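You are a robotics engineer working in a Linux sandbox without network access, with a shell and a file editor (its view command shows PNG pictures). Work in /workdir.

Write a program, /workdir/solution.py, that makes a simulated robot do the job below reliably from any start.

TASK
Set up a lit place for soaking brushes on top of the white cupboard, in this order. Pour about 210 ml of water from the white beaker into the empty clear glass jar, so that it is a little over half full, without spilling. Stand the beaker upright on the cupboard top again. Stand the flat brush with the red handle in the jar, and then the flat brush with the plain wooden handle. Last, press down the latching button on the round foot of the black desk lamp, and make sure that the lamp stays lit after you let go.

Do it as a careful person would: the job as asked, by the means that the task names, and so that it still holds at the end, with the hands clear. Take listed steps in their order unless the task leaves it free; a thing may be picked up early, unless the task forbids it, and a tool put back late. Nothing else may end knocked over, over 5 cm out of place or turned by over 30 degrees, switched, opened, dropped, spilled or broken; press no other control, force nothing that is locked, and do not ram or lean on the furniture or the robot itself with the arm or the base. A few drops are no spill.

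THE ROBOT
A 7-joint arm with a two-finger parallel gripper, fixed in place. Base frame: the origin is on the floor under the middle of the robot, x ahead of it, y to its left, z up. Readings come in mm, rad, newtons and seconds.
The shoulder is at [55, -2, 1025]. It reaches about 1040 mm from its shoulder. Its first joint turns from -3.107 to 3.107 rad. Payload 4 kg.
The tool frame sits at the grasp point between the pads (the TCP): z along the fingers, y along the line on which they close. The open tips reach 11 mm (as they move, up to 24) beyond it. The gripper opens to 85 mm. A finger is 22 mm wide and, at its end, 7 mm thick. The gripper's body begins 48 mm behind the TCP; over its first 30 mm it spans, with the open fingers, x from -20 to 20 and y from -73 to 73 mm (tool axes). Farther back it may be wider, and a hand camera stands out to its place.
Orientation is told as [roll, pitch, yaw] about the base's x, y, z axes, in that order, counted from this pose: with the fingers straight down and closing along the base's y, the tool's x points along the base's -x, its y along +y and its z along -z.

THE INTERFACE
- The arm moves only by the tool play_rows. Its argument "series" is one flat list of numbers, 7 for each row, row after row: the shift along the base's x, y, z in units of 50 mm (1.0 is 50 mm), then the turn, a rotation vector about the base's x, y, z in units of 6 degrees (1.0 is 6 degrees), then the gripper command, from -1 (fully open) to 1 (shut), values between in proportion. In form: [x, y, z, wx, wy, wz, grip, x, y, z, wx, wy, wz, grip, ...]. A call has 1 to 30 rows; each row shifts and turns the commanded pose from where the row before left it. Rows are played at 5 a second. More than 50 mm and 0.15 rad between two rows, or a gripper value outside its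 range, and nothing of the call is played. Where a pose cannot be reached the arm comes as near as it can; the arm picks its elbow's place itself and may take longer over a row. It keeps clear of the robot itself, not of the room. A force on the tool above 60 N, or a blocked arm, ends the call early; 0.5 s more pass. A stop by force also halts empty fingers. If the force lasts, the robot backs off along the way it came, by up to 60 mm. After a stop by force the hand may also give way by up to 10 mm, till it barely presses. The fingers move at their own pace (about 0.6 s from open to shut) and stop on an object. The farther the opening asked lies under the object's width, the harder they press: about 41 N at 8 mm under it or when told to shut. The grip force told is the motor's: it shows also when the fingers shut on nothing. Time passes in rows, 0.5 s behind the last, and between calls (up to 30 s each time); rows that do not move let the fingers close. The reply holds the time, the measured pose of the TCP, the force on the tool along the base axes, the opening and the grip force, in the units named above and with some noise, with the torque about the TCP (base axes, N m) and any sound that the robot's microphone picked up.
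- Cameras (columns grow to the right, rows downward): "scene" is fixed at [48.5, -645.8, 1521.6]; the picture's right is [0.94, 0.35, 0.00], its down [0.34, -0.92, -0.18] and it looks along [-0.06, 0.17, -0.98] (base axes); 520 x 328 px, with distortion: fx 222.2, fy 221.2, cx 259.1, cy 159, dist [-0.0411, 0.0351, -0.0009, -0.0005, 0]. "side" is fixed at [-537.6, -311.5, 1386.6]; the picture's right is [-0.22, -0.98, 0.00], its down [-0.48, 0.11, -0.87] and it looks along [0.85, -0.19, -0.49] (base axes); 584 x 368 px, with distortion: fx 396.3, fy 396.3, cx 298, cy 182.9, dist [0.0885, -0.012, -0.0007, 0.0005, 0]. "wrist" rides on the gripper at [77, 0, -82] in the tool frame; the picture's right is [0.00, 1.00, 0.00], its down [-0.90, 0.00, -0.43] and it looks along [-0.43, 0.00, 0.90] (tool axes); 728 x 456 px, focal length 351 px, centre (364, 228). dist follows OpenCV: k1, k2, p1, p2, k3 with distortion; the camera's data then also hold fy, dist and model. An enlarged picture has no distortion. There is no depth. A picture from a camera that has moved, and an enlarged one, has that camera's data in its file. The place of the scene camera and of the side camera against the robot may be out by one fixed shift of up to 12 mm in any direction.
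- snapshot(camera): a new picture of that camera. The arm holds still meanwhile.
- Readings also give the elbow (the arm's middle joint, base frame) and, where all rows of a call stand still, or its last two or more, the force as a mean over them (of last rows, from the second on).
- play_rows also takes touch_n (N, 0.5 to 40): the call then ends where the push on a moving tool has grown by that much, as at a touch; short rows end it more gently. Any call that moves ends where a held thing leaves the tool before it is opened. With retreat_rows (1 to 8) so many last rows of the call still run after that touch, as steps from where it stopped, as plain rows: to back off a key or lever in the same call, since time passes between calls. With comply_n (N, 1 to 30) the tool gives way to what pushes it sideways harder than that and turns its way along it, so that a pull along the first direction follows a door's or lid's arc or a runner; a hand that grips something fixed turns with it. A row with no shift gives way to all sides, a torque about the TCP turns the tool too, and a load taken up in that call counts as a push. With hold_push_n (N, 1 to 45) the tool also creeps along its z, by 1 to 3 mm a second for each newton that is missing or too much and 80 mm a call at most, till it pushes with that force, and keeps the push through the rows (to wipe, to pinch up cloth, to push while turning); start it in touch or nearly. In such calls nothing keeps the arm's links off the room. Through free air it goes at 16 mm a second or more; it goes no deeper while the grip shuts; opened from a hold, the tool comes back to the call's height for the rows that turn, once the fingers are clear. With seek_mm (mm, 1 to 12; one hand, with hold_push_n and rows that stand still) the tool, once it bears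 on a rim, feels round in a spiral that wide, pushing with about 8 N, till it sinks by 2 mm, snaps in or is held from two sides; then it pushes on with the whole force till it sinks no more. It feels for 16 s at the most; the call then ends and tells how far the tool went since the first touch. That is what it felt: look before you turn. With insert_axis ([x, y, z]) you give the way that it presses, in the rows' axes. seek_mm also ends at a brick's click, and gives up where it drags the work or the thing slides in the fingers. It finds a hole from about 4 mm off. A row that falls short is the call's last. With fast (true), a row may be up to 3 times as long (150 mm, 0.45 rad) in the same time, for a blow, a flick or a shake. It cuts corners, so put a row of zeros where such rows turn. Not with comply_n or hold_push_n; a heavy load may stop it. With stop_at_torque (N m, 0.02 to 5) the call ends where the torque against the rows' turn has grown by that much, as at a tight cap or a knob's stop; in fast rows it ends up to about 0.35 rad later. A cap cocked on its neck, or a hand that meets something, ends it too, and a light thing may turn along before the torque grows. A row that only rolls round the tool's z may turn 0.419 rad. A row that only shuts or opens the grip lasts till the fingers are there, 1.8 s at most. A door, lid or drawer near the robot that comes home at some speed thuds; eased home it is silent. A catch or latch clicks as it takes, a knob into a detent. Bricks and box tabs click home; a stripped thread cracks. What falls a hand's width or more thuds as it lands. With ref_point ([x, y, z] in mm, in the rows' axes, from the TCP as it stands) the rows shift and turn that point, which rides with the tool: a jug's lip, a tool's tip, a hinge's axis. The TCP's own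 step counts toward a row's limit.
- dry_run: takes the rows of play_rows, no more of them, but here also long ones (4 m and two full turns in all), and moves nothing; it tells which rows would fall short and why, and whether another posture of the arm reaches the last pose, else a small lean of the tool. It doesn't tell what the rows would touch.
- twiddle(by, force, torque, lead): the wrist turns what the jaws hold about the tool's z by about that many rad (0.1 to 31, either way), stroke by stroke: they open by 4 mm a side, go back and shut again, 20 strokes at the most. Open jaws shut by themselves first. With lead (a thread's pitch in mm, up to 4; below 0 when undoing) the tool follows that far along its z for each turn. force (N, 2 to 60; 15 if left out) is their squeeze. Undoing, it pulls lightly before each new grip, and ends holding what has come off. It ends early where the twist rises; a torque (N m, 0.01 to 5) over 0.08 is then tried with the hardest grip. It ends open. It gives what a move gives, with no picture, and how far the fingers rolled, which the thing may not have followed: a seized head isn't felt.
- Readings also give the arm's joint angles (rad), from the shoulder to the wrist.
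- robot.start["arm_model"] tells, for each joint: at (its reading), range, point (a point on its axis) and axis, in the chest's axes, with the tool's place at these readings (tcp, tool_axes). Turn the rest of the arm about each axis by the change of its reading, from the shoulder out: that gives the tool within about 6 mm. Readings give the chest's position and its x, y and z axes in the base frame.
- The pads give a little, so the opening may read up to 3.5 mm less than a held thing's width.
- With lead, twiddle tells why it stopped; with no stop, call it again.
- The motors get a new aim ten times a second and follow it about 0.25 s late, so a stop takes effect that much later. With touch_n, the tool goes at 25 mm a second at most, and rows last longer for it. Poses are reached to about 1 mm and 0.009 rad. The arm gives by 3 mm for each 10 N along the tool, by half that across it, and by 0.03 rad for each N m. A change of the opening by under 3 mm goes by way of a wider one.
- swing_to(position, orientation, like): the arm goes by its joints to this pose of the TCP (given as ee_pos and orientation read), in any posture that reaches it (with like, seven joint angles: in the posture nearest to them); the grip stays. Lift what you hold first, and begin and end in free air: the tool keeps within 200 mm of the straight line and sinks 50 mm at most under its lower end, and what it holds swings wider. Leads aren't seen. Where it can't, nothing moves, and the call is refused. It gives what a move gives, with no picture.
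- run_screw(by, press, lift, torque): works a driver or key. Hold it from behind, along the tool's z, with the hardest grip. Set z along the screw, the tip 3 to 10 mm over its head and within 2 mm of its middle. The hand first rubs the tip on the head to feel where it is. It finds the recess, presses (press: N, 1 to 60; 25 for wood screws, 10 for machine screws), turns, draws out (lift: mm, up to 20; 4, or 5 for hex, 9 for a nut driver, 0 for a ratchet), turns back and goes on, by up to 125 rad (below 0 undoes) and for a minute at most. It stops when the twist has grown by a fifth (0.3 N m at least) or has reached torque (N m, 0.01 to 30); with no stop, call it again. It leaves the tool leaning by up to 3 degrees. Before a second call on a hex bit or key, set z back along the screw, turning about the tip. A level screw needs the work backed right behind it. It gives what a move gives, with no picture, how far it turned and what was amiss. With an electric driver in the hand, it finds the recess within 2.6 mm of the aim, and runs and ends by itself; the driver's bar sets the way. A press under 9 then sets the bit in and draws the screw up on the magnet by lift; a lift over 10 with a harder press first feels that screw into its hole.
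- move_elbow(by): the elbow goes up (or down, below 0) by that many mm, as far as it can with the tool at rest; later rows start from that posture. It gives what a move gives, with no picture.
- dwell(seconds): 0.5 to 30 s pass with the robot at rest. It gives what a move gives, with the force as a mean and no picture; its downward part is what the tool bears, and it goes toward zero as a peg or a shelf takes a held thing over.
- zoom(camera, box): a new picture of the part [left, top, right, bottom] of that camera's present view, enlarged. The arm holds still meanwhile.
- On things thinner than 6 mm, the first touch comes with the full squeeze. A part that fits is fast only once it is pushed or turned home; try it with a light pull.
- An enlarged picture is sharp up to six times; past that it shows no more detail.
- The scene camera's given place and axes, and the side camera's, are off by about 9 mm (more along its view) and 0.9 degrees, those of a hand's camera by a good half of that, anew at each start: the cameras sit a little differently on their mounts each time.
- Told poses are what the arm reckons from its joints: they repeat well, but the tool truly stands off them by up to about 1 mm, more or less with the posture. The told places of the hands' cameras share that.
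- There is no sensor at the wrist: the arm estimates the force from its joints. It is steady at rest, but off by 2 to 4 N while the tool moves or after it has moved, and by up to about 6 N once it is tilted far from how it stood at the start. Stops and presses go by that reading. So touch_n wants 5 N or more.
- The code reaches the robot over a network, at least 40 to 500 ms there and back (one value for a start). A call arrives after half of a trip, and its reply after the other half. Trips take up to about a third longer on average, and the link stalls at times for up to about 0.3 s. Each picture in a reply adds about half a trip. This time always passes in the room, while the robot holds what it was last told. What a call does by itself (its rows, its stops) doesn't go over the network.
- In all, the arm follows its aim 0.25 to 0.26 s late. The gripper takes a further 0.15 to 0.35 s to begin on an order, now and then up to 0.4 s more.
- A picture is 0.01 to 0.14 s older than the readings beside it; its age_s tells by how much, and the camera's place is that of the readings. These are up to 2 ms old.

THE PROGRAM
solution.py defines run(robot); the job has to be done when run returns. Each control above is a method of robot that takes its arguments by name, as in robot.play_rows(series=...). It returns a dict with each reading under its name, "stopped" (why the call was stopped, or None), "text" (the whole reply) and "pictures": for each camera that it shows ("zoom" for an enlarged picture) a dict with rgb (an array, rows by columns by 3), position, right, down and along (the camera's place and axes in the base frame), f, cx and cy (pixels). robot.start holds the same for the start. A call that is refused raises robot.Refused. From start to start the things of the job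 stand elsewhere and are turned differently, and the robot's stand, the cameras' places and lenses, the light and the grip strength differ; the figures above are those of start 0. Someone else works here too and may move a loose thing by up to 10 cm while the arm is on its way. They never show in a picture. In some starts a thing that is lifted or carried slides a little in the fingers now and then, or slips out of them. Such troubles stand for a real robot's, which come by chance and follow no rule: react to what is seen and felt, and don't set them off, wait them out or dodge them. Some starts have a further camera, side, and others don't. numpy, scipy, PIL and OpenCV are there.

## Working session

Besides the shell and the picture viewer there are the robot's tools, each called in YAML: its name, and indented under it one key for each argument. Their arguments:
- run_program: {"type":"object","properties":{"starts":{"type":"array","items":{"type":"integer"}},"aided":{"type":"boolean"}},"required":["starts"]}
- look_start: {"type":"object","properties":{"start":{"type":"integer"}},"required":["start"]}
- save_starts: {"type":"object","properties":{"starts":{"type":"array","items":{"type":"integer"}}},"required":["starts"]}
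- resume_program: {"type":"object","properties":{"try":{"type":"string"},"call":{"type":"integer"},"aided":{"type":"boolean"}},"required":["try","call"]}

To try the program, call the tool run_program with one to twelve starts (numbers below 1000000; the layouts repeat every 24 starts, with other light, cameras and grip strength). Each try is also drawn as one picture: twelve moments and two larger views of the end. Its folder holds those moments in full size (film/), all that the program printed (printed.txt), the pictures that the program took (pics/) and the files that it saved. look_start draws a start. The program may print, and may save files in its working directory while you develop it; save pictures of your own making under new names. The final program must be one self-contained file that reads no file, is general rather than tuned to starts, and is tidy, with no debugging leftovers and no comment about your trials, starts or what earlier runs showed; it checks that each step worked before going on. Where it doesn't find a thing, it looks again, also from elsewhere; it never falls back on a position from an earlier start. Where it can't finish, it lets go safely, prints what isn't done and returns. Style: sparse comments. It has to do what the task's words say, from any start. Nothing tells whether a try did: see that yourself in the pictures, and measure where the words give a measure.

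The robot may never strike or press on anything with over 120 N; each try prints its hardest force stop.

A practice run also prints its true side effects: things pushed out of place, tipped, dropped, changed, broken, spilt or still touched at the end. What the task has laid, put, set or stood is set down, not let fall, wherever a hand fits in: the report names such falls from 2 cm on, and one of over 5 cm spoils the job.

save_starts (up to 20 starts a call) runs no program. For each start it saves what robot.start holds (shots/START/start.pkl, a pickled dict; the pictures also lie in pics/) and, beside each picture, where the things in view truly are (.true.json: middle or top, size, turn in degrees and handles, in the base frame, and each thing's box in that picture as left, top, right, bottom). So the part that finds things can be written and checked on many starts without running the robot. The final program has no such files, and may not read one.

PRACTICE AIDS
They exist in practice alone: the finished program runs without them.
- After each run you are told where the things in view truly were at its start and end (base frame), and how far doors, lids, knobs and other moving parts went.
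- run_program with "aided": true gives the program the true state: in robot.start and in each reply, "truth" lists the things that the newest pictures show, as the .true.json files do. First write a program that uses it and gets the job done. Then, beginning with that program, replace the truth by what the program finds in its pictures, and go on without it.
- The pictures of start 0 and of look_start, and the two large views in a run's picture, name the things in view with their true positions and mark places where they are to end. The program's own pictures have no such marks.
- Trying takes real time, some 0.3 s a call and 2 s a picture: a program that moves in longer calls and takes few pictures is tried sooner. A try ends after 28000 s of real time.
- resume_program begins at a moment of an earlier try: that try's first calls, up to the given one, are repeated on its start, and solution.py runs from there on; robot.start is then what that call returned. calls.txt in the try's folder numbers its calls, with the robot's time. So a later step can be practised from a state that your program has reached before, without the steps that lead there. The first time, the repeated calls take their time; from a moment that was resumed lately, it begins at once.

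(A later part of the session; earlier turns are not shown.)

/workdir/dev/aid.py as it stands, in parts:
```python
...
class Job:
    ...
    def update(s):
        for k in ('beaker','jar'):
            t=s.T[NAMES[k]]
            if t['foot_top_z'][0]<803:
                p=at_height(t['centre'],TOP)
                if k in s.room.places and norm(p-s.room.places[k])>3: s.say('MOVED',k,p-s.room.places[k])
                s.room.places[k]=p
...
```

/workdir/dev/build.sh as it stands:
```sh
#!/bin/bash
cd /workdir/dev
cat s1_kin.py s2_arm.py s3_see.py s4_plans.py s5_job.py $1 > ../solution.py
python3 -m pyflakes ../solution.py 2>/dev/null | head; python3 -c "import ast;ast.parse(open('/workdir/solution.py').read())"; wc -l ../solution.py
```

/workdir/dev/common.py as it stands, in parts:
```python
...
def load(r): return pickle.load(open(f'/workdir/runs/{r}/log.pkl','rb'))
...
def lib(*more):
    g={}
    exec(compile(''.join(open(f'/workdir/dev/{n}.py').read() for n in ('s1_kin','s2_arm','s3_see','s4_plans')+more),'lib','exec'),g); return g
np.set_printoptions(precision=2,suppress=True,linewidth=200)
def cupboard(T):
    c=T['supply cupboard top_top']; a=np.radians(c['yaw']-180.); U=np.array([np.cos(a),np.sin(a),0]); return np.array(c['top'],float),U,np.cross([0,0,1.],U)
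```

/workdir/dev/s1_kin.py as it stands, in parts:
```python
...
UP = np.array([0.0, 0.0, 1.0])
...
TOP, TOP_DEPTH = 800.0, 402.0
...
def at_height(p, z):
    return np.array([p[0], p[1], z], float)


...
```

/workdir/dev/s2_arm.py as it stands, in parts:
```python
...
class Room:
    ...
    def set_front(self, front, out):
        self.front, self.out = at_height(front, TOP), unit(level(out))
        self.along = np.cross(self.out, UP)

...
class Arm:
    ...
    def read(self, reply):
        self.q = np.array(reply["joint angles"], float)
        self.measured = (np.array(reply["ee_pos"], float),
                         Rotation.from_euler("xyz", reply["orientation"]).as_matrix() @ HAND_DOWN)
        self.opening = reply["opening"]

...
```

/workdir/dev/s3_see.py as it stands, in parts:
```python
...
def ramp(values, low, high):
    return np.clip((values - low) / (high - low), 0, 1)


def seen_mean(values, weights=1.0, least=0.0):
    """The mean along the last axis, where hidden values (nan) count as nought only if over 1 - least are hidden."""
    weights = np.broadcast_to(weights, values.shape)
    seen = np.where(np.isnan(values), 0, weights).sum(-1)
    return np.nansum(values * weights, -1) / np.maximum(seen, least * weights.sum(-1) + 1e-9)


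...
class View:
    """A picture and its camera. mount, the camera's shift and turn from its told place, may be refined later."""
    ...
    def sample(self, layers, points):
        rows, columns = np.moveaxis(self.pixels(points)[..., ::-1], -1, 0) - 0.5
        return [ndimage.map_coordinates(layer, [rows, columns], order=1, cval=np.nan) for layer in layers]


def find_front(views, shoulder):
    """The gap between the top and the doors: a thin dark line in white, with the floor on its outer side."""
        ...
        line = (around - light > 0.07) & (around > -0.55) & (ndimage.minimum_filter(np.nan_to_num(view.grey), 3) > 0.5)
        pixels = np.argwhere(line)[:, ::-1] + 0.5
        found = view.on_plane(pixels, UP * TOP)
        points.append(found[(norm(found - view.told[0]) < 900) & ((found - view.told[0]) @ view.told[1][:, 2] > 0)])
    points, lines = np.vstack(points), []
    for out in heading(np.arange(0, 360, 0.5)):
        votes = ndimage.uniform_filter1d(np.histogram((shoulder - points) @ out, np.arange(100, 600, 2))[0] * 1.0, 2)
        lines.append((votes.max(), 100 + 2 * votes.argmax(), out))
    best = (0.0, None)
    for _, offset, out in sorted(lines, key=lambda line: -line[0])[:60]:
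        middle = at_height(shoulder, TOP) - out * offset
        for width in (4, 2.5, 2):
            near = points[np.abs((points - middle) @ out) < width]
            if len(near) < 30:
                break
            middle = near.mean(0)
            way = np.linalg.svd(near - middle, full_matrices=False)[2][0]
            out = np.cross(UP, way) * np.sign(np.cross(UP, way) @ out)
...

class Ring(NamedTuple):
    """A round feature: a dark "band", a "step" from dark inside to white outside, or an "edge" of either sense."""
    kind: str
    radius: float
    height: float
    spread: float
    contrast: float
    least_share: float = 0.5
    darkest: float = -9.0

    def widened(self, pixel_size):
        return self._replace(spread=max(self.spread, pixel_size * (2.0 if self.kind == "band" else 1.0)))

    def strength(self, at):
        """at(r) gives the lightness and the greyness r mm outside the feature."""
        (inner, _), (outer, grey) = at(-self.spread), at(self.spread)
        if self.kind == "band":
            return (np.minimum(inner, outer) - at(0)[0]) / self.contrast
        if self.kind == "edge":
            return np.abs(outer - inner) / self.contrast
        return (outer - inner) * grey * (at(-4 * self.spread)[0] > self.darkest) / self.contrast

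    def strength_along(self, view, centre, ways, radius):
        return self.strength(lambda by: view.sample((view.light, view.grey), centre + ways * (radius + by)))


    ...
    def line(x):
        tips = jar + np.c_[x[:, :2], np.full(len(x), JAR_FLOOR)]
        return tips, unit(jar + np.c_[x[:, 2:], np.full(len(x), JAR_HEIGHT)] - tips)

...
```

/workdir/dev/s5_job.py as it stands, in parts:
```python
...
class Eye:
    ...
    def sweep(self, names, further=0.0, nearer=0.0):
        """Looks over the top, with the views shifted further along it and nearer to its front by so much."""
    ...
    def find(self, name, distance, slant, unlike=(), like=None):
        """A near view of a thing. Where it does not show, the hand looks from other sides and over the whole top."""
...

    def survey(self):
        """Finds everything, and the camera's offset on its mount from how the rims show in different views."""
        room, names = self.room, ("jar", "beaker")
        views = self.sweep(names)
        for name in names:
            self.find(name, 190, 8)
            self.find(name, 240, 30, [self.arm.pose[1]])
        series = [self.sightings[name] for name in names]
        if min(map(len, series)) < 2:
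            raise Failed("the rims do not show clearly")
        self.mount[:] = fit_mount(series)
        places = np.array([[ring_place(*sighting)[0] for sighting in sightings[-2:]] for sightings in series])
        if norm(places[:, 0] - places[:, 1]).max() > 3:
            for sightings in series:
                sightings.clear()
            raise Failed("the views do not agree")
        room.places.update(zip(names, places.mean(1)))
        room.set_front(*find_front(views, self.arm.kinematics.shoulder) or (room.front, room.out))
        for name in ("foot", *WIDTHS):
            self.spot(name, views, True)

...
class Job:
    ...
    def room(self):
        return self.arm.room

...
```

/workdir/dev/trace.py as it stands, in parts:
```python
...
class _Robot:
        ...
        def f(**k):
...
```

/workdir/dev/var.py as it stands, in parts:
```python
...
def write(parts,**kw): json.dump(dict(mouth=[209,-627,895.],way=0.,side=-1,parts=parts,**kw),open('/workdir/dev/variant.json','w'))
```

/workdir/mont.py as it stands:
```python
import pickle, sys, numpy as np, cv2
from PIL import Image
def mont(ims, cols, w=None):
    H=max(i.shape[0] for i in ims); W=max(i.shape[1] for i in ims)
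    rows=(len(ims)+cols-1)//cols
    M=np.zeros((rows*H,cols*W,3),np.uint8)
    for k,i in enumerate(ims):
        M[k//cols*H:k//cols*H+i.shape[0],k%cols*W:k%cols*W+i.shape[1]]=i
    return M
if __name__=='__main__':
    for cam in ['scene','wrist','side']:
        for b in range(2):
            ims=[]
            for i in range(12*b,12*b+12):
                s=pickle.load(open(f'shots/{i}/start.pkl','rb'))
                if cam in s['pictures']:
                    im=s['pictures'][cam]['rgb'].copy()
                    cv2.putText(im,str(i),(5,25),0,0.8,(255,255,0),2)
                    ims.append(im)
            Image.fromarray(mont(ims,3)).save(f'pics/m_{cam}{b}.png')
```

save_starts:
  starts: [220,221,222,223,224,225,226,227,228,229,230,231,232,233,234,235,236,237,238,239]

```text
shots/220: start.pkl, pics/000_scene.true.json, pics/000_wrist.true.json, pics/000_side.true.json
shots/221: start.pkl, pics/000_scene.true.json, pics/000_wrist.true.json, pics/000_side.true.json
shots/222: start.pkl, pics/000_scene.true.json, pics/000_wrist.true.json, pics/000_side.true.json
shots/223: start.pkl, pics/000_scene.true.json, pics/000_wrist.true.json, pics/000_side.true.json
shots/224: start.pkl, pics/000_scene.true.json, pics/000_wrist.true.json, pics/000_side.true.json
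shots/225: start.pkl, pics/000_scene.true.json, pics/000_wrist.true.json, pics/000_side.true.json
shots/226: start.pkl, pics/000_scene.true.json, pics/000_wrist.true.json, pics/000_side.true.json
shots/227: start.pkl, pics/000_scene.true.json, pics/000_wrist.true.json, pics/000_side.true.json
shots/228: start.pkl, pics/000_scene.true.json, pics/000_wrist.true.json, pics/000_side.true.json
shots/229: start.pkl, pics/000_scene.true.json, pics/000_wrist.true.json, pics/000_side.true.json
shots/230: start.pkl, pics/000_scene.true.json, pics/000_wrist.true.json, pics/000_side.true.json
shots/231: start.pkl, pics/000_scene.true.json, pics/000_wrist.true.json, pics/000_side.true.json
shots/232: start.pkl, pics/000_scene.true.json, pics/000_wrist.true.json, pics/000_side.true.json
shots/233: start.pkl, pics/000_scene.true.json, pics/000_wrist.true.json, pics/000_side.true.json
shots/234: start.pkl, pics/000_scene.true.json, pics/000_wrist.true.json, pics/000_side.true.json
shots/235: start.pkl, pics/000_scene.true.json, pics/000_wrist.true.json, pics/000_side.true.json
shots/236: start.pkl, pics/000_scene.true.json, pics/000_wrist.true.json, pics/000_side.true.json
shots/237: start.pkl, pics/000_scene.true.json, pics/000_wrist.true.json, pics/000_side.true.json
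shots/238: start.pkl, pics/000_scene.true.json, pics/000_wrist.true.json, pics/000_side.true.json
shots/239: start.pkl, pics/000_scene.true.json, pics/000_wrist.true.json, pics/000_side.true.json
```

save_starts:
  starts: [240,241,242,243,244,245,246,247,248,249,250,251,252,253,254,255,256,257,258,259]

```text
shots/240: start.pkl, pics/000_scene.true.json, pics/000_wrist.true.json, pics/000_side.true.json
shots/241: start.pkl, pics/000_scene.true.json, pics/000_wrist.true.json, pics/000_side.true.json
shots/242: start.pkl, pics/000_scene.true.json, pics/000_wrist.true.json, pics/000_side.true.json
shots/243: start.pkl, pics/000_scene.true.json, pics/000_wrist.true.json, pics/000_side.true.json
shots/244: start.pkl, pics/000_scene.true.json, pics/000_wrist.true.json, pics/000_side.true.json
shots/245: start.pkl, pics/000_scene.true.json, pics/000_wrist.true.json, pics/000_side.true.json
shots/246: start.pkl, pics/000_scene.true.json, pics/000_wrist.true.json, pics/000_side.true.json
shots/247: start.pkl, pics/000_scene.true.json, pics/000_wrist.true.json, pics/000_side.true.json
shots/248: start.pkl, pics/000_scene.true.json, pics/000_wrist.true.json, pics/000_side.true.json
shots/249: start.pkl, pics/000_scene.true.json, pics/000_wrist.true.json, pics/000_side.true.json
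shots/250: start.pkl, pics/000_scene.true.json, pics/000_wrist.true.json, pics/000_side.true.json
shots/251: start.pkl, pics/000_scene.true.json, pics/000_wrist.true.json, pics/000_side.true.json
shots/252: start.pkl, pics/000_scene.true.json, pics/000_wrist.true.json, pics/000_side.true.json
shots/253: start.pkl, pics/000_scene.true.json, pics/000_wrist.true.json, pics/000_side.true.json
shots/254: start.pkl, pics/000_scene.true.json, pics/000_wrist.true.json, pics/000_side.true.json
shots/255: start.pkl, pics/000_scene.true.json, pics/000_wrist.true.json, pics/000_side.true.json
shots/256: start.pkl, pics/000_scene.true.json, pics/000_wrist.true.json, pics/000_side.true.json
shots/257: start.pkl, pics/000_scene.true.json, pics/000_wrist.true.json, pics/000_side.true.json
shots/258: start.pkl, pics/000_scene.true.json, pics/000_wrist.true.json, pics/000_side.true.json
shots/259: start.pkl, pics/000_scene.true.json, pics/000_wrist.true.json, pics/000_side.true.json
```

save_starts:
  starts: [260,261,262,263,264,265,266,267,268,269,270,271,272,273,274,275,276,277,278,279]

```text
shots/260: start.pkl, pics/000_scene.true.json, pics/000_wrist.true.json, pics/000_side.true.json
shots/261: start.pkl, pics/000_scene.true.json, pics/000_wrist.true.json, pics/000_side.true.json
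shots/262: start.pkl, pics/000_scene.true.json, pics/000_wrist.true.json, pics/000_side.true.json
shots/263: start.pkl, pics/000_scene.true.json, pics/000_wrist.true.json, pics/000_side.true.json
shots/264: start.pkl, pics/000_scene.true.json, pics/000_wrist.true.json, pics/000_side.true.json
shots/265: start.pkl, pics/000_scene.true.json, pics/000_wrist.true.json, pics/000_side.true.json
shots/266: start.pkl, pics/000_scene.true.json, pics/000_wrist.true.json, pics/000_side.true.json
shots/267: start.pkl, pics/000_scene.true.json, pics/000_wrist.true.json, pics/000_side.true.json
shots/268: start.pkl, pics/000_scene.true.json, pics/000_wrist.true.json, pics/000_side.true.json
shots/269: start.pkl, pics/000_scene.true.json, pics/000_wrist.true.json, pics/000_side.true.json
shots/270: start.pkl, pics/000_scene.true.json, pics/000_wrist.true.json, pics/000_side.true.json
shots/271: start.pkl, pics/000_scene.true.json, pics/000_wrist.true.json, pics/000_side.true.json
shots/272: start.pkl, pics/000_scene.true.json, pics/000_wrist.true.json, pics/000_side.true.json
shots/273: start.pkl, pics/000_scene.true.json, pics/000_wrist.true.json, pics/000_side.true.json
shots/274: start.pkl, pics/000_scene.true.json, pics/000_wrist.true.json, pics/000_side.true.json
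shots/275: start.pkl, pics/000_scene.true.json, pics/000_wrist.true.json, pics/000_side.true.json
shots/276: start.pkl, pics/000_scene.true.json, pics/000_wrist.true.json, pics/000_side.true.json
shots/277: start.pkl, pics/000_scene.true.json, pics/000_wrist.true.json, pics/000_side.true.json
shots/278: start.pkl, pics/000_scene.true.json, pics/000_wrist.true.json, pics/000_side.true.json
shots/279: start.pkl, pics/000_scene.true.json, pics/000_wrist.true.json, pics/000_side.true.json
```

```bash
cd /workdir/dev; cat ../summ2.py | head -20; cat > t_front3.py <<'E'
from common import *
import summ2, os, glob, time
from multiprocessing import Pool
G=lib('s5_job'); globals().update(G)
os.chdir('/workdir')
class R: pass
def one(i):
    s=pickle.load(open(f'shots/{i}/start.pkl','rb')); T=summ2.load(i); C,U,V=cupboard(T); r=R(); r.start=s
    j=Job(r); view=View(s['pictures']['wrist'],np.zeros(6),j.arm.measured,85)
    t=time.time(); f=find_front([view],j.arm.kinematics.shoulder); t=time.time()-t
    if f is None: return i,None,None,t
    return i,np.degrees(np.arctan2(f[1]@U,f[1]@V)),(f[0]-C)@V,t
if __name__=='__main__':
    ids=sorted(int(f.split('/')[1]) for f in glob.glob('shots/*/start.pkl'))
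    res=Pool(4).map(one,ids)
    print(len(res),'none:',[r[0] for r in res if r[1] is None])
    ok=[r for r in res if r[1] is not None]; a=np.array([r[1:] for r in ok]); m=np.median(a,0); print('median',m)
    print('bad',[(r[0],round(r[1],1),round(r[2])) for r in ok if abs(r[1])>2 or abs(r[2]-m[1])>12])
E
nproc; time python3 t_front3.py
```

```text
import pickle, json, glob, sys, numpy as np
def load(i):
    T={}
    for f in glob.glob(f'shots/{i}/pics/*.true.json'):
        for t in json.load(open(f))['things']:
            T[t['name']+('_top' if 'top' in t else '')]=t
    return T
if __name__=='__main__':
  for i in range(24):
    T=load(i)
    c=T['supply cupboard top_top']; a=np.radians(c['yaw']-180)
    R=np.array([[np.cos(a),np.sin(a)],[-np.sin(a),np.cos(a)]])
    f=lambda p:(R@(np.array(p[:2])-c['top'][:2])).round().astype(int).tolist()
    w=lambda y:int((y-(c['yaw']-180)+180)%360-180)
    s=pickle.load(open(f'shots/{i}/start.pkl','rb'))
    print(i,int(c['yaw']),'sh',f([55,-2]),'ee',f(s['ee_pos']),'bk',f(T['white beaker']['centre']),'jar',f(T['water jar']['centre']),'red',f(T['red flat brush']['centre']),w(T['red flat brush']['yaw']),'wood',f(T['wooden paste brush']['centre']),w(T['wooden paste brush']['yaw']),'sw',f(T['desk lamp switch']['centre']) if 'desk lamp switch' in T else None, 'cam',f(s['pictures']['scene']['position']),int(s['pictures']['scene']['position'][2]))
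    if 'desk lamp' in T: print(T['desk lamp'],f(T['desk lamp']['centre']))
2
146 none: []
median [ -0.04 201.72   0.2 ]
bad [(46, np.float64(-1.0), 214), (141, np.float64(-27.9), 166)]
real	0m12.877s
user	0m22.418s
sys	0m1.012s
```

```bash
cd /workdir/dev; python3 - <<'E'
def sub(f, a, b, n=1):
    s=open(f).read(); assert s.count(a)==n, (f,a,s.count(a)); open(f,'w').write(s.replace(a,b))
f='s3_see.py'
s=open(f).read()
old=s[s.index("    best = (0.0, None)\n    for _, offset, out in sorted(lines"):s.index("class Ring(NamedTuple)")]
sub(f,old,'''    best = (100.0, None)
    for _, offset, out in sorted(lines, key=lambda line: -line[0])[:60]:
        middle = at_height(shoulder, TOP) - out * offset
        for width in (4, 2.5, 2):
            near = points[np.abs((points - middle) @ out) < width]
            if len(near) < 30:
                break
            middle = near.mean(0)
            way = np.linalg.svd(near - middle, full_matrices=False)[2][0]
            out = np.cross(UP, way) * np.sign(np.cross(UP, way) @ out)
        else:
            covered, ends = np.histogram((near - middle) @ way, np.arange(-900, 900, 5))
            along = ends[:-1][ndimage.binary_opening(covered > 0, np.ones(12))]
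            spots = middle + way * along[:, None, None] + out * np.array([-25, -60, -200, 40, 70, 130, 200])[:, None]
            white = np.concatenate([grey * ramp(light, -0.9, -0.6) for grey, light in
                                    (view.sample((view.grey, view.light), spots) for view in views)])
            inner = seen_mean(white[:, :3].ravel())
            outer = max(seen_mean(1 - white[:, k:].ravel(), least=0.1) for k in (3, 5))
            mark = 5 * len(along) * ramp(inner, 0.4, 0.8) * ramp(outer, 0.3, 0.7)
            if mark > best[0]:
                best = mark, (middle, out)
    return best[1]


''')
E
python3 t_front3.py; cat > t_front4.py <<'E'
from common import *
import summ2, os, glob
from multiprocessing import Pool
src=''.join(open(f'/workdir/dev/{n}.py').read() for n in ('s1_kin','s2_arm','s3_see','s4_plans','s5_job'))
src=src.replace("            if mark > best[0]:\n                best = mark, (middle, out)\n    return best[1]","            ALL.append((mark,middle,out,len(along)*5,inner,outer))\n    return None")
G={'ALL':[]}; exec(src,G); globals().update(G); os.chdir('/workdir')
class R: pass
def one(i):
    s=pickle.load(open(f'shots/{i}/start.pkl','rb')); T=summ2.load(i); C,U,V=cupboard(T); r=R(); r.start=s
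    j=Job(r); view=View(s['pictures']['wrist'],np.zeros(6),j.arm.measured,85); G['ALL'].clear(); find_front([view],j.arm.kinematics.shoulder)
    good=lambda f:abs(np.degrees(np.arctan2(f[2]@U,f[2]@V)))<3 and abs((f[1]-C)@V-202)<16
    return i,max([f[0] for f in G['ALL'] if good(f)]+[0]),max([f[0] for f in G['ALL'] if not good(f)]+[0])
ids=sorted(int(f.split('/')[1]) for f in glob.glob('shots/*/start.pkl'))
res=np.array(Pool(2).map(one,ids))
print('lowest true',res[np.argsort(res[:,1])[:10]].round().tolist()); print('highest false',res[np.argsort(-res[:,2])[:10]].round().tolist())
E
python3 t_front4.py
```

```text
146 none: []
median [ -0.03 201.8    0.21]
bad [(46, np.float64(-1.0), 214)]
lowest true [[206.0, 330.0, 90.0], [24.0, 335.0, 150.0], [29.0, 335.0, 65.0], [3.0, 340.0, 70.0], [246.0, 340.0, 75.0], [217.0, 350.0, 75.0], [141.0, 355.0, 85.0], [209.0, 385.0, 100.0], [233.0, 400.0, 100.0], [238.0, 415.0, 180.0]]
highest false [[62.0, 505.0, 195.0], [41.0, 730.0, 190.0], [247.0, 425.0, 185.0], [22.0, 685.0, 180.0], [238.0, 415.0, 180.0], [225.0, 645.0, 170.0], [46.0, 790.0, 150.0], [18.0, 780.0, 150.0], [24.0, 335.0, 150.0], [48.0, 520.0, 150.0]]
```

```bash
cd /workdir/dev; sed -i 's/best = (100.0, None)/best = (240.0, None)/' s3_see.py; cat > t_front5.py <<'E'
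from common import *
import glob
globals().update(lib('s5_job'))
for r in sorted(glob.glob('../runs/019_*')+glob.glob('../runs/026_*')):
    log=load(r.split('/')[-1]); views=[View(p,mount,tool,op) for tag,p,T,tool,op,held,mount in log[:3]]
    f=find_front(views,np.array([55,-2,1025.]))
    print(r[-12:],f and (round(np.degrees(np.arctan2(f[1][1],f[1][0])),1),round(-f[0]@f[1])),end=' | ')
E
python3 t_front5.py; echo; cat x_lift.py; for r in ../runs/02[345]_*; do echo "== $r"; cut -c1-260 $r/printed.txt | head -8; done | head -120
```

```text
019_start123 (np.float64(135.0), 395) | 019_start125 (np.float64(134.9), 396) | 019_start128 (np.float64(90.0), 296) | 019_start129 (np.float64(134.9), 296) | 019_start130 (np.float64(135.2), 298) | 019_start131 (np.float64(90.2), 294) | 019_start132 (np.float64(90.1), 292) | 019_start133 (np.float64(134.3), 241) | 019_start134 (np.float64(135.5), 351) | 019_start135 (np.float64(135.3), 302) | 019_start136 (np.float64(134.6), 293) | 019_start137 (np.float64(135.3), 400) | 026_start138 (np.float64(134.9), 297) | 026_start139 (np.float64(89.8), 296) | 026_start140 (np.float64(135.1), 252) | 026_start141 (np.float64(134.8), 252) | 026_start142 (np.float64(135.0), 256) | 026_start143 (np.float64(135.3), 356) | 026_start144 (np.float64(89.7), 398) | 026_start145 (np.float64(134.7), 396) | 026_start146 (np.float64(90.0), 300) | 026_start147 (np.float64(135.2), 397) | 026_start148 (np.float64(90.2), 291) | 026_start149 (np.float64(134.9), 388) | 
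import numpy as np
def run(robot):
    def show(tag, r):
        s = robot.snapshot(camera="wrist")
        t = [x for x in s["truth"] if x["name"] == "white beaker"]
        print(tag, round(r["clock"],1), r["ee_pos"], "op", r["opening"], "gf", r["gripper_force"], r["contact_force"], r["stopped"], [(x["centre"], x.get("yaw"), x.get("tilt")) for x in t])
    show("start", robot.start)
    show("25", robot.play_rows(series=[0,0,0.125,0,0,0,1]*4))
    for k in range(3):
        show("dn", robot.play_rows(series=[0,0,-0.3,0,0,0,1]))
        show("up", robot.play_rows(series=[0,0,0.3,0,0,0,1]))
    for k in range(2):
        show("x", robot.play_rows(series=[0.5,0,0,0,0,0,1]))
        show("x", robot.play_rows(series=[-0.5,0,0,0,0,0,1]))
    for k in range(12):
        show("up", robot.play_rows(series=[0,0,0.08,0,0,0,1]))
== ../runs/023_start113
grip 0 18 op 5.3 tilt 4 gf 22.9
  LOST 0 [  0.   0. 125.]
== ../runs/023_start123
grip 0 18 op 4.9 tilt 4 gf 20.4
  slid 3 [-1.  0. -4.] op 4.9 -> 4.1 tilt 4
grip 12 16 op 6.1 tilt 3 gf 21.4
  slid 1 [-0. -2. -2.] op 6.1 -> 5.5 tilt 4
grip 0 18 op 5.2 tilt 4 gf 20.4
  slid 0 [ 1.  1. -2.] op 5.2 -> 5.2 tilt 4
grip 12 16 op 4.9 tilt 0 gf 20.2
  slid 0 [ 9. -1. -6.] op 4.9 -> 4.9 tilt 9
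== ../runs/023_start126
grip 0 18 op 5.3 tilt 4 gf 23.7
  LOST 0 [  0.   0. 125.]
== ../runs/023_start128
grip 0 18 op 4.5 tilt 4 gf 22.7
grip 12 16 op 5.9 tilt 3 gf 25.1
grip 0 18 op 4.5 tilt 4 gf 23.8
  slid 1 [ 0.  0. -4.] op 4.5 -> 3.8 tilt 4
grip 12 16 op 5.6 tilt 2 gf 25.3
  LOST 0 [  0.   0. 125.]
== ../runs/023_start133
grip 0 18 op 4.9 tilt 4 gf 35.9
grip 12 16 op 4.9 tilt 3 gf 36.0
  slid 2 [-2. -2. -1.] op 4.9 -> 4.5 tilt 5
grip 0 18 op 5.2 tilt 4 gf 35.8
grip 12 16 op 5.6 tilt 3 gf 37.1
  slid 2 [-3. -1. -1.] op 5.6 -> 5.2 tilt 4
grip 25 12 op 6.3 tilt 2 gf 37.9
  LOST 0 [  0.   0. 125.]
== ../runs/023_start136
grip 0 18 op 4.3 tilt 4 gf 34.0
grip 12 16 op 5.1 tilt 3 gf 35.8
grip 0 18 op 5.1 tilt 4 gf 34.7
  slid 1 [-1. -0. -2.] op 4.3 -> 3.5 tilt 4
  slid 2 [ 1. -1. -9.] op 3.5 -> 3.5 tilt 4
grip 12 16 op 5.9 tilt 2 gf 36.5
  slid 1 [ 0. -2. -1.] op 5.9 -> 5.5 tilt 3
grip 25 12 op 6.2 tilt 2 gf 36.3
== ../runs/024_start113
grip 0 36 op 5.3 5.3 tilt 4 4  
grip 0 24 op 14.0 5.3 tilt 2 4  [ 0.  1. -2.]
grip 0 36 op 4.8 4.8 tilt 4 4  
grip 0 24 op 4.8 4.8 tilt 4 4  
grip 0 36 op 4.8 4.8 tilt 4 4  
grip 0 24 op 4.8 4.8 tilt 4 4  
grip 0 36 op 4.8 3.9 tilt 4 4  [-0.  1. -2.]
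grip 0 24 op 3.7 0.0 tilt 3 1 LOST [  48.   54. -122.]
== ../runs/024_start123
grip 0 36 op 4.3 4.3 tilt 4 4  
grip 0 24 op 4.3 0.0 tilt 4 0 LOST [  35.   37. -124.]
grip 0 36 op 5.5 5.5 tilt 4 4  
grip 0 24 op 5.2 5.2 tilt 4 4  
grip 0 36 op 5.2 5.2 tilt 4 3  
grip 0 24 op 4.9 4.9 tilt 4 4  
grip 0 36 op 4.9 4.9 tilt 4 4  
grip 0 24 op 4.9 4.9 tilt 4 4  
== ../runs/024_start126
grip 0 36 op 4.0 4.0 tilt 4 0  [ -3.  -2. -48.]
grip 0 24 op 4.4 4.4 tilt 4 3  
grip 0 36 op 4.8 4.8 tilt 4 4  
grip 0 24 op 4.8 4.8 tilt 4 4  
grip 0 36 op 4.8 4.8 tilt 4 4  
grip 0 24 op 4.8 0.0 tilt 4 0 LOST [  41.   46. -123.]
grip 0 36 op 4.0 3.5 tilt 4 4  [ 0. -0. -4.]
grip 0 24 op 3.5 3.5 tilt 4 4  
== ../runs/024_start128
grip 0 36 op 4.5 4.5 tilt 4 4  
grip 0 24 op 4.9 3.8 tilt 4 4  [-1. -1. -2.]
grip 0 36 op 3.8 3.5 tilt 3 4  [ 0. -1. -3.]
grip 0 24 op 3.5 3.5 tilt 4 4  [-0. -0. -8.]
grip 0 36 op 3.5 3.5 tilt 4 4  
grip 0 24 op 3.5 3.5 tilt 4 4  
grip 0 36 op 3.5 3.5 tilt 4 4  
grip 0 24 op 3.5 3.5 tilt 4 4  
== ../runs/024_start133
grip 0 36 op 4.9 4.9 tilt 4 3  
grip 0 24 op 5.2 5.2 tilt 4 4  
grip 0 36 op 5.2 5.2 tilt 4 3  
grip 0 24 op 5.2 5.2 tilt 4 4  
grip 0 36 op 5.2 5.2 tilt 4 4  
grip 0 24 op 5.6 5.6 tilt 4 3  
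grip 0 36 op 5.6 5.6 tilt 4 4  
grip 0 24 op 5.6 5.6 tilt 3 3  
== ../runs/024_start136
grip 0 36 op 4.7 4.7 tilt 4 4  
grip 0 24 op 4.7 4.7 tilt 3 3  
grip 0 36 op 3.9 3.9 tilt 4 4  
grip 0 24 op 12.5 3.5 tilt 2 3  [ 2.  1. -1.]
grip 0 36 op 3.9 3.5 tilt 4 4  [ 0.  0. -4.]
grip 0 24 op 3.5 0.0 tilt 4 1 LOST [  43.   20. -122.]
grip 0 36 op 5.1 5.1 tilt 3 3  
grip 0 24 op 5.1 3.9 tilt 4 3  
== ../runs/025_start113
grip 0 41 op 3.9 3.7 tilt 4 4  [ 1. -0. -7.]
grip -10 38 op 5.5 3.9 tilt 2 5  [ 3. -2. -0.]
grip 0 41 op 3.9 0.0 tilt 1 1 LOST [ 17.  36. -98.]
grip -10 38 op 6.4 5.5 tilt 3 5  [ 3. -1. -1.]
== ../runs/025_start123
grip 0 41 op 4.3 0.0 tilt 4 0 LOST [  10.   12. -123.]
grip -10 38 op 5.5 5.5 tilt 2 2  [ 0. -1.  2.]
== ../runs/025_start126
grip 0 41 op 5.3 4.4 tilt 4 4  [-1. -0. -2.]
grip -10 38 op 5.5 4.8 tilt 3 7  [-2.  2. -4.]
grip -10 38 op 5.9 5.3 tilt 2 4  [-2.  4. -2.]
grip -10 38 op 6.4 5.5 tilt 2 4  [-0.  3. -0.]
grip -10 38 op 5.5 4.8 tilt 2 8  [-2.  1. -3.]
grip -10 38 op 5.3 4.0 tilt 2 8  [-1.  2. -2.]
== ../runs/025_start128
grip 0 41 op 3.5 3.5 tilt 4 4  [ 0. -0. -9.]
grip -10 38 op 5.2 0.0 tilt 2 0 LOST [   8.   -1. -124.]
== ../runs/025_start133
grip 0 41 op 4.9 4.5 tilt 1 4  [ 2. -0. -3.]
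grip 0 41 op 5.6 5.2 tilt 4 4  [ 0.  1. -2.]
grip 0 41 op 4.5 3.5 tilt 4 4  [ 0.  2. -2.]
== ../runs/025_start136
grip 0 41 op 4.7 0.0 tilt 4 0 LOST [  -4.    4. -122.]
grip -10 38 op 5.9 5.1 tilt 2 5  [-2.  3. -0.]
grip 0 41 op 5.1 3.5 tilt 4 4  [-1.  0. -4.]
```

```bash
cd /workdir/dev; cat t_plan5.py; echo; cat t_plan4.py | head -50; for n in 023 024 025; do tail -42 ../runs/${n}_start113/solution.py | grep -n -E "for .* in .*(lean|depth)|VAR|\(\(" | head -5; done
```

```text
import sys
exec(open('/workdir/dev/t_plan3.py').read().split("if __name__")[0])
for lean, depth in ((0,38),(10,36),(15,32)):
  print('lean', lean)
  for i in range(24):
    arm,room,T,U,V,C,y0=setup(i)
    uv=lambda p:(int((p-C)@U),int((p-C)@V))
    arm.q=np.array([-1.2,.2,0,1.7,0,1.,0])
    az, off, side = grid(np.arange(0,360,2.5)+y0, (0,4,8,12), (-1,1))
    mouth = room.places["jar"] + UP * JAR_HEIGHT + room.out * off[:, None]; way = heading(az)
    g, b = beaker_grip(room.places["beaker"], az+180, side, lean+0*az); held = relative(shifted(g,-UP*(depth-12)), b)
    beakers = [over_jar(mouth, way, 8, 30., 20), over_jar(mouth, way, 8, 43.)] + [over_jar(mouth, way, 0, tilt) for tilt in (60.0, 76.0)]
    tools = [holding(b, held) for b in beakers]
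    hg = room.gap(tools, hand_balls(5), ("beaker",)); bg = room.gap(beakers, beaker_balls(), ("beaker", "jar"))
    merit = allowed(hg, 5, 25, 1.5) + in_reach(arm, tools) + allowed(bg, 3, 10, 3) - 1.6*off
    f = arm.choose(tools, merit)
    k = merit.argmax()
    print(i, 'jar', uv(room.places['jar']), 'best geo %.0f way %.0f' % (merit[k], (az[k]-y0+180)%360-180), 'n', np.isfinite(merit).sum(), f and ('way %d side %d off %d hg %.0f bg %.0f mark %.0f' % ((az[f[0]]-y0+180)%360-180, side[f[0]], off[f[0]], hg[f[0]], bg[f[0]], f[2]), f[1]), flush=True)

import sys
src = open('/workdir/dev/t_plan3.py').read().split("if __name__")[0]
exec(src)
for lean in map(float, sys.argv[1:]):
  def plan(arm):
    room = arm.room
    mouth, pour_azimuth, side, ln = pour_options(room, (-1, 1), (lean,))
    def bg(az, side, ln):
        g, b = beaker_grip(room.places["beaker"], az, side, ln); return shifted(g, -UP * (26 if lean < 20 else 0)), b
    held = relative(*bg(pour_azimuth + 180, side, ln))
    pour_keys, pour_merit = pour_merits(arm, mouth, heading(pour_azimuth), side, held)
    best_offset = pour_merit.reshape(36, 4, 2).max(1, keepdims=True).repeat(4, 1).ravel()
    index, swing = grid(np.flatnonzero(np.isfinite(pour_merit) & (pour_merit == best_offset)), (0, -30, 30, -60, 60, -100, 100))
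    options = pour_azimuth[index] + 180 + swing, side[index], ln[index]
    keys = way_to_beaker(bg(*options)[0])
    merit = (pour_merit[index] + allowed(room.gap(keys, whole_hand(PINCH_OPENING), ("beaker",)), 5, 25, 1.5)
             + in_reach(arm, keys) - 0.04 * np.abs(swing))
    found = arm.choose(keys + picked(pour_keys, index), merit)
    return found and (pour_azimuth[index][found[0]], swing[found[0]], side[index][found[0]], norm(level(mouth[index][found[0]]-room.places['jar'])), merit[found[0]], found[2], found[1])
  print('lean', lean)
  for i in range(24):
    arm,room,T,U,V,C,y0=setup(i)
    uv=lambda p:(int((p-C)@U),int((p-C)@V))
    arm.q=np.array([-1.2,.2,0,1.7,0,1.,0])
    f = plan(arm)
    print(i, 'bk', uv(room.places['beaker']), 'jar', uv(room.places['jar']), 'sh', uv(arm.kinematics.shoulder), f and ('way %d swing %d side %d off %d merit %.0f mark %.0f' % (((f[0]-y0+180)%360-180,)+f[1:6]), f[6]), flush=True)
```

```bash
cd /workdir/dev; python3 - <<'E'
def sub(f, a, b, n=1):
    s=open(f).read(); assert s.count(a)==n, (f,a,s.count(a)); open(f,'w').write(s.replace(a,b))
f='s5_job.py'
sub(f,'''        views = self.sweep(names)
        for name in names:
            self.find(name, 190, 8)''','''        views = self.sweep(names)
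        self.note_front(views)
        for name in names:
            self.find(name, 190, 8)''')
sub(f,'''        room.set_front(*find_front(views, self.arm.kinematics.shoulder) or (room.front, room.out))
''','''        self.note_front(views)
''')
sub(f,'''    def survey(self):''','''    def note_front(self, views):
        front = find_front(views, self.arm.kinematics.shoulder)
        if front:
            self.room.set_front(*front)

    def survey(self):''')
E
./build.sh trace.py
```

```text
1816 ../solution.py
```

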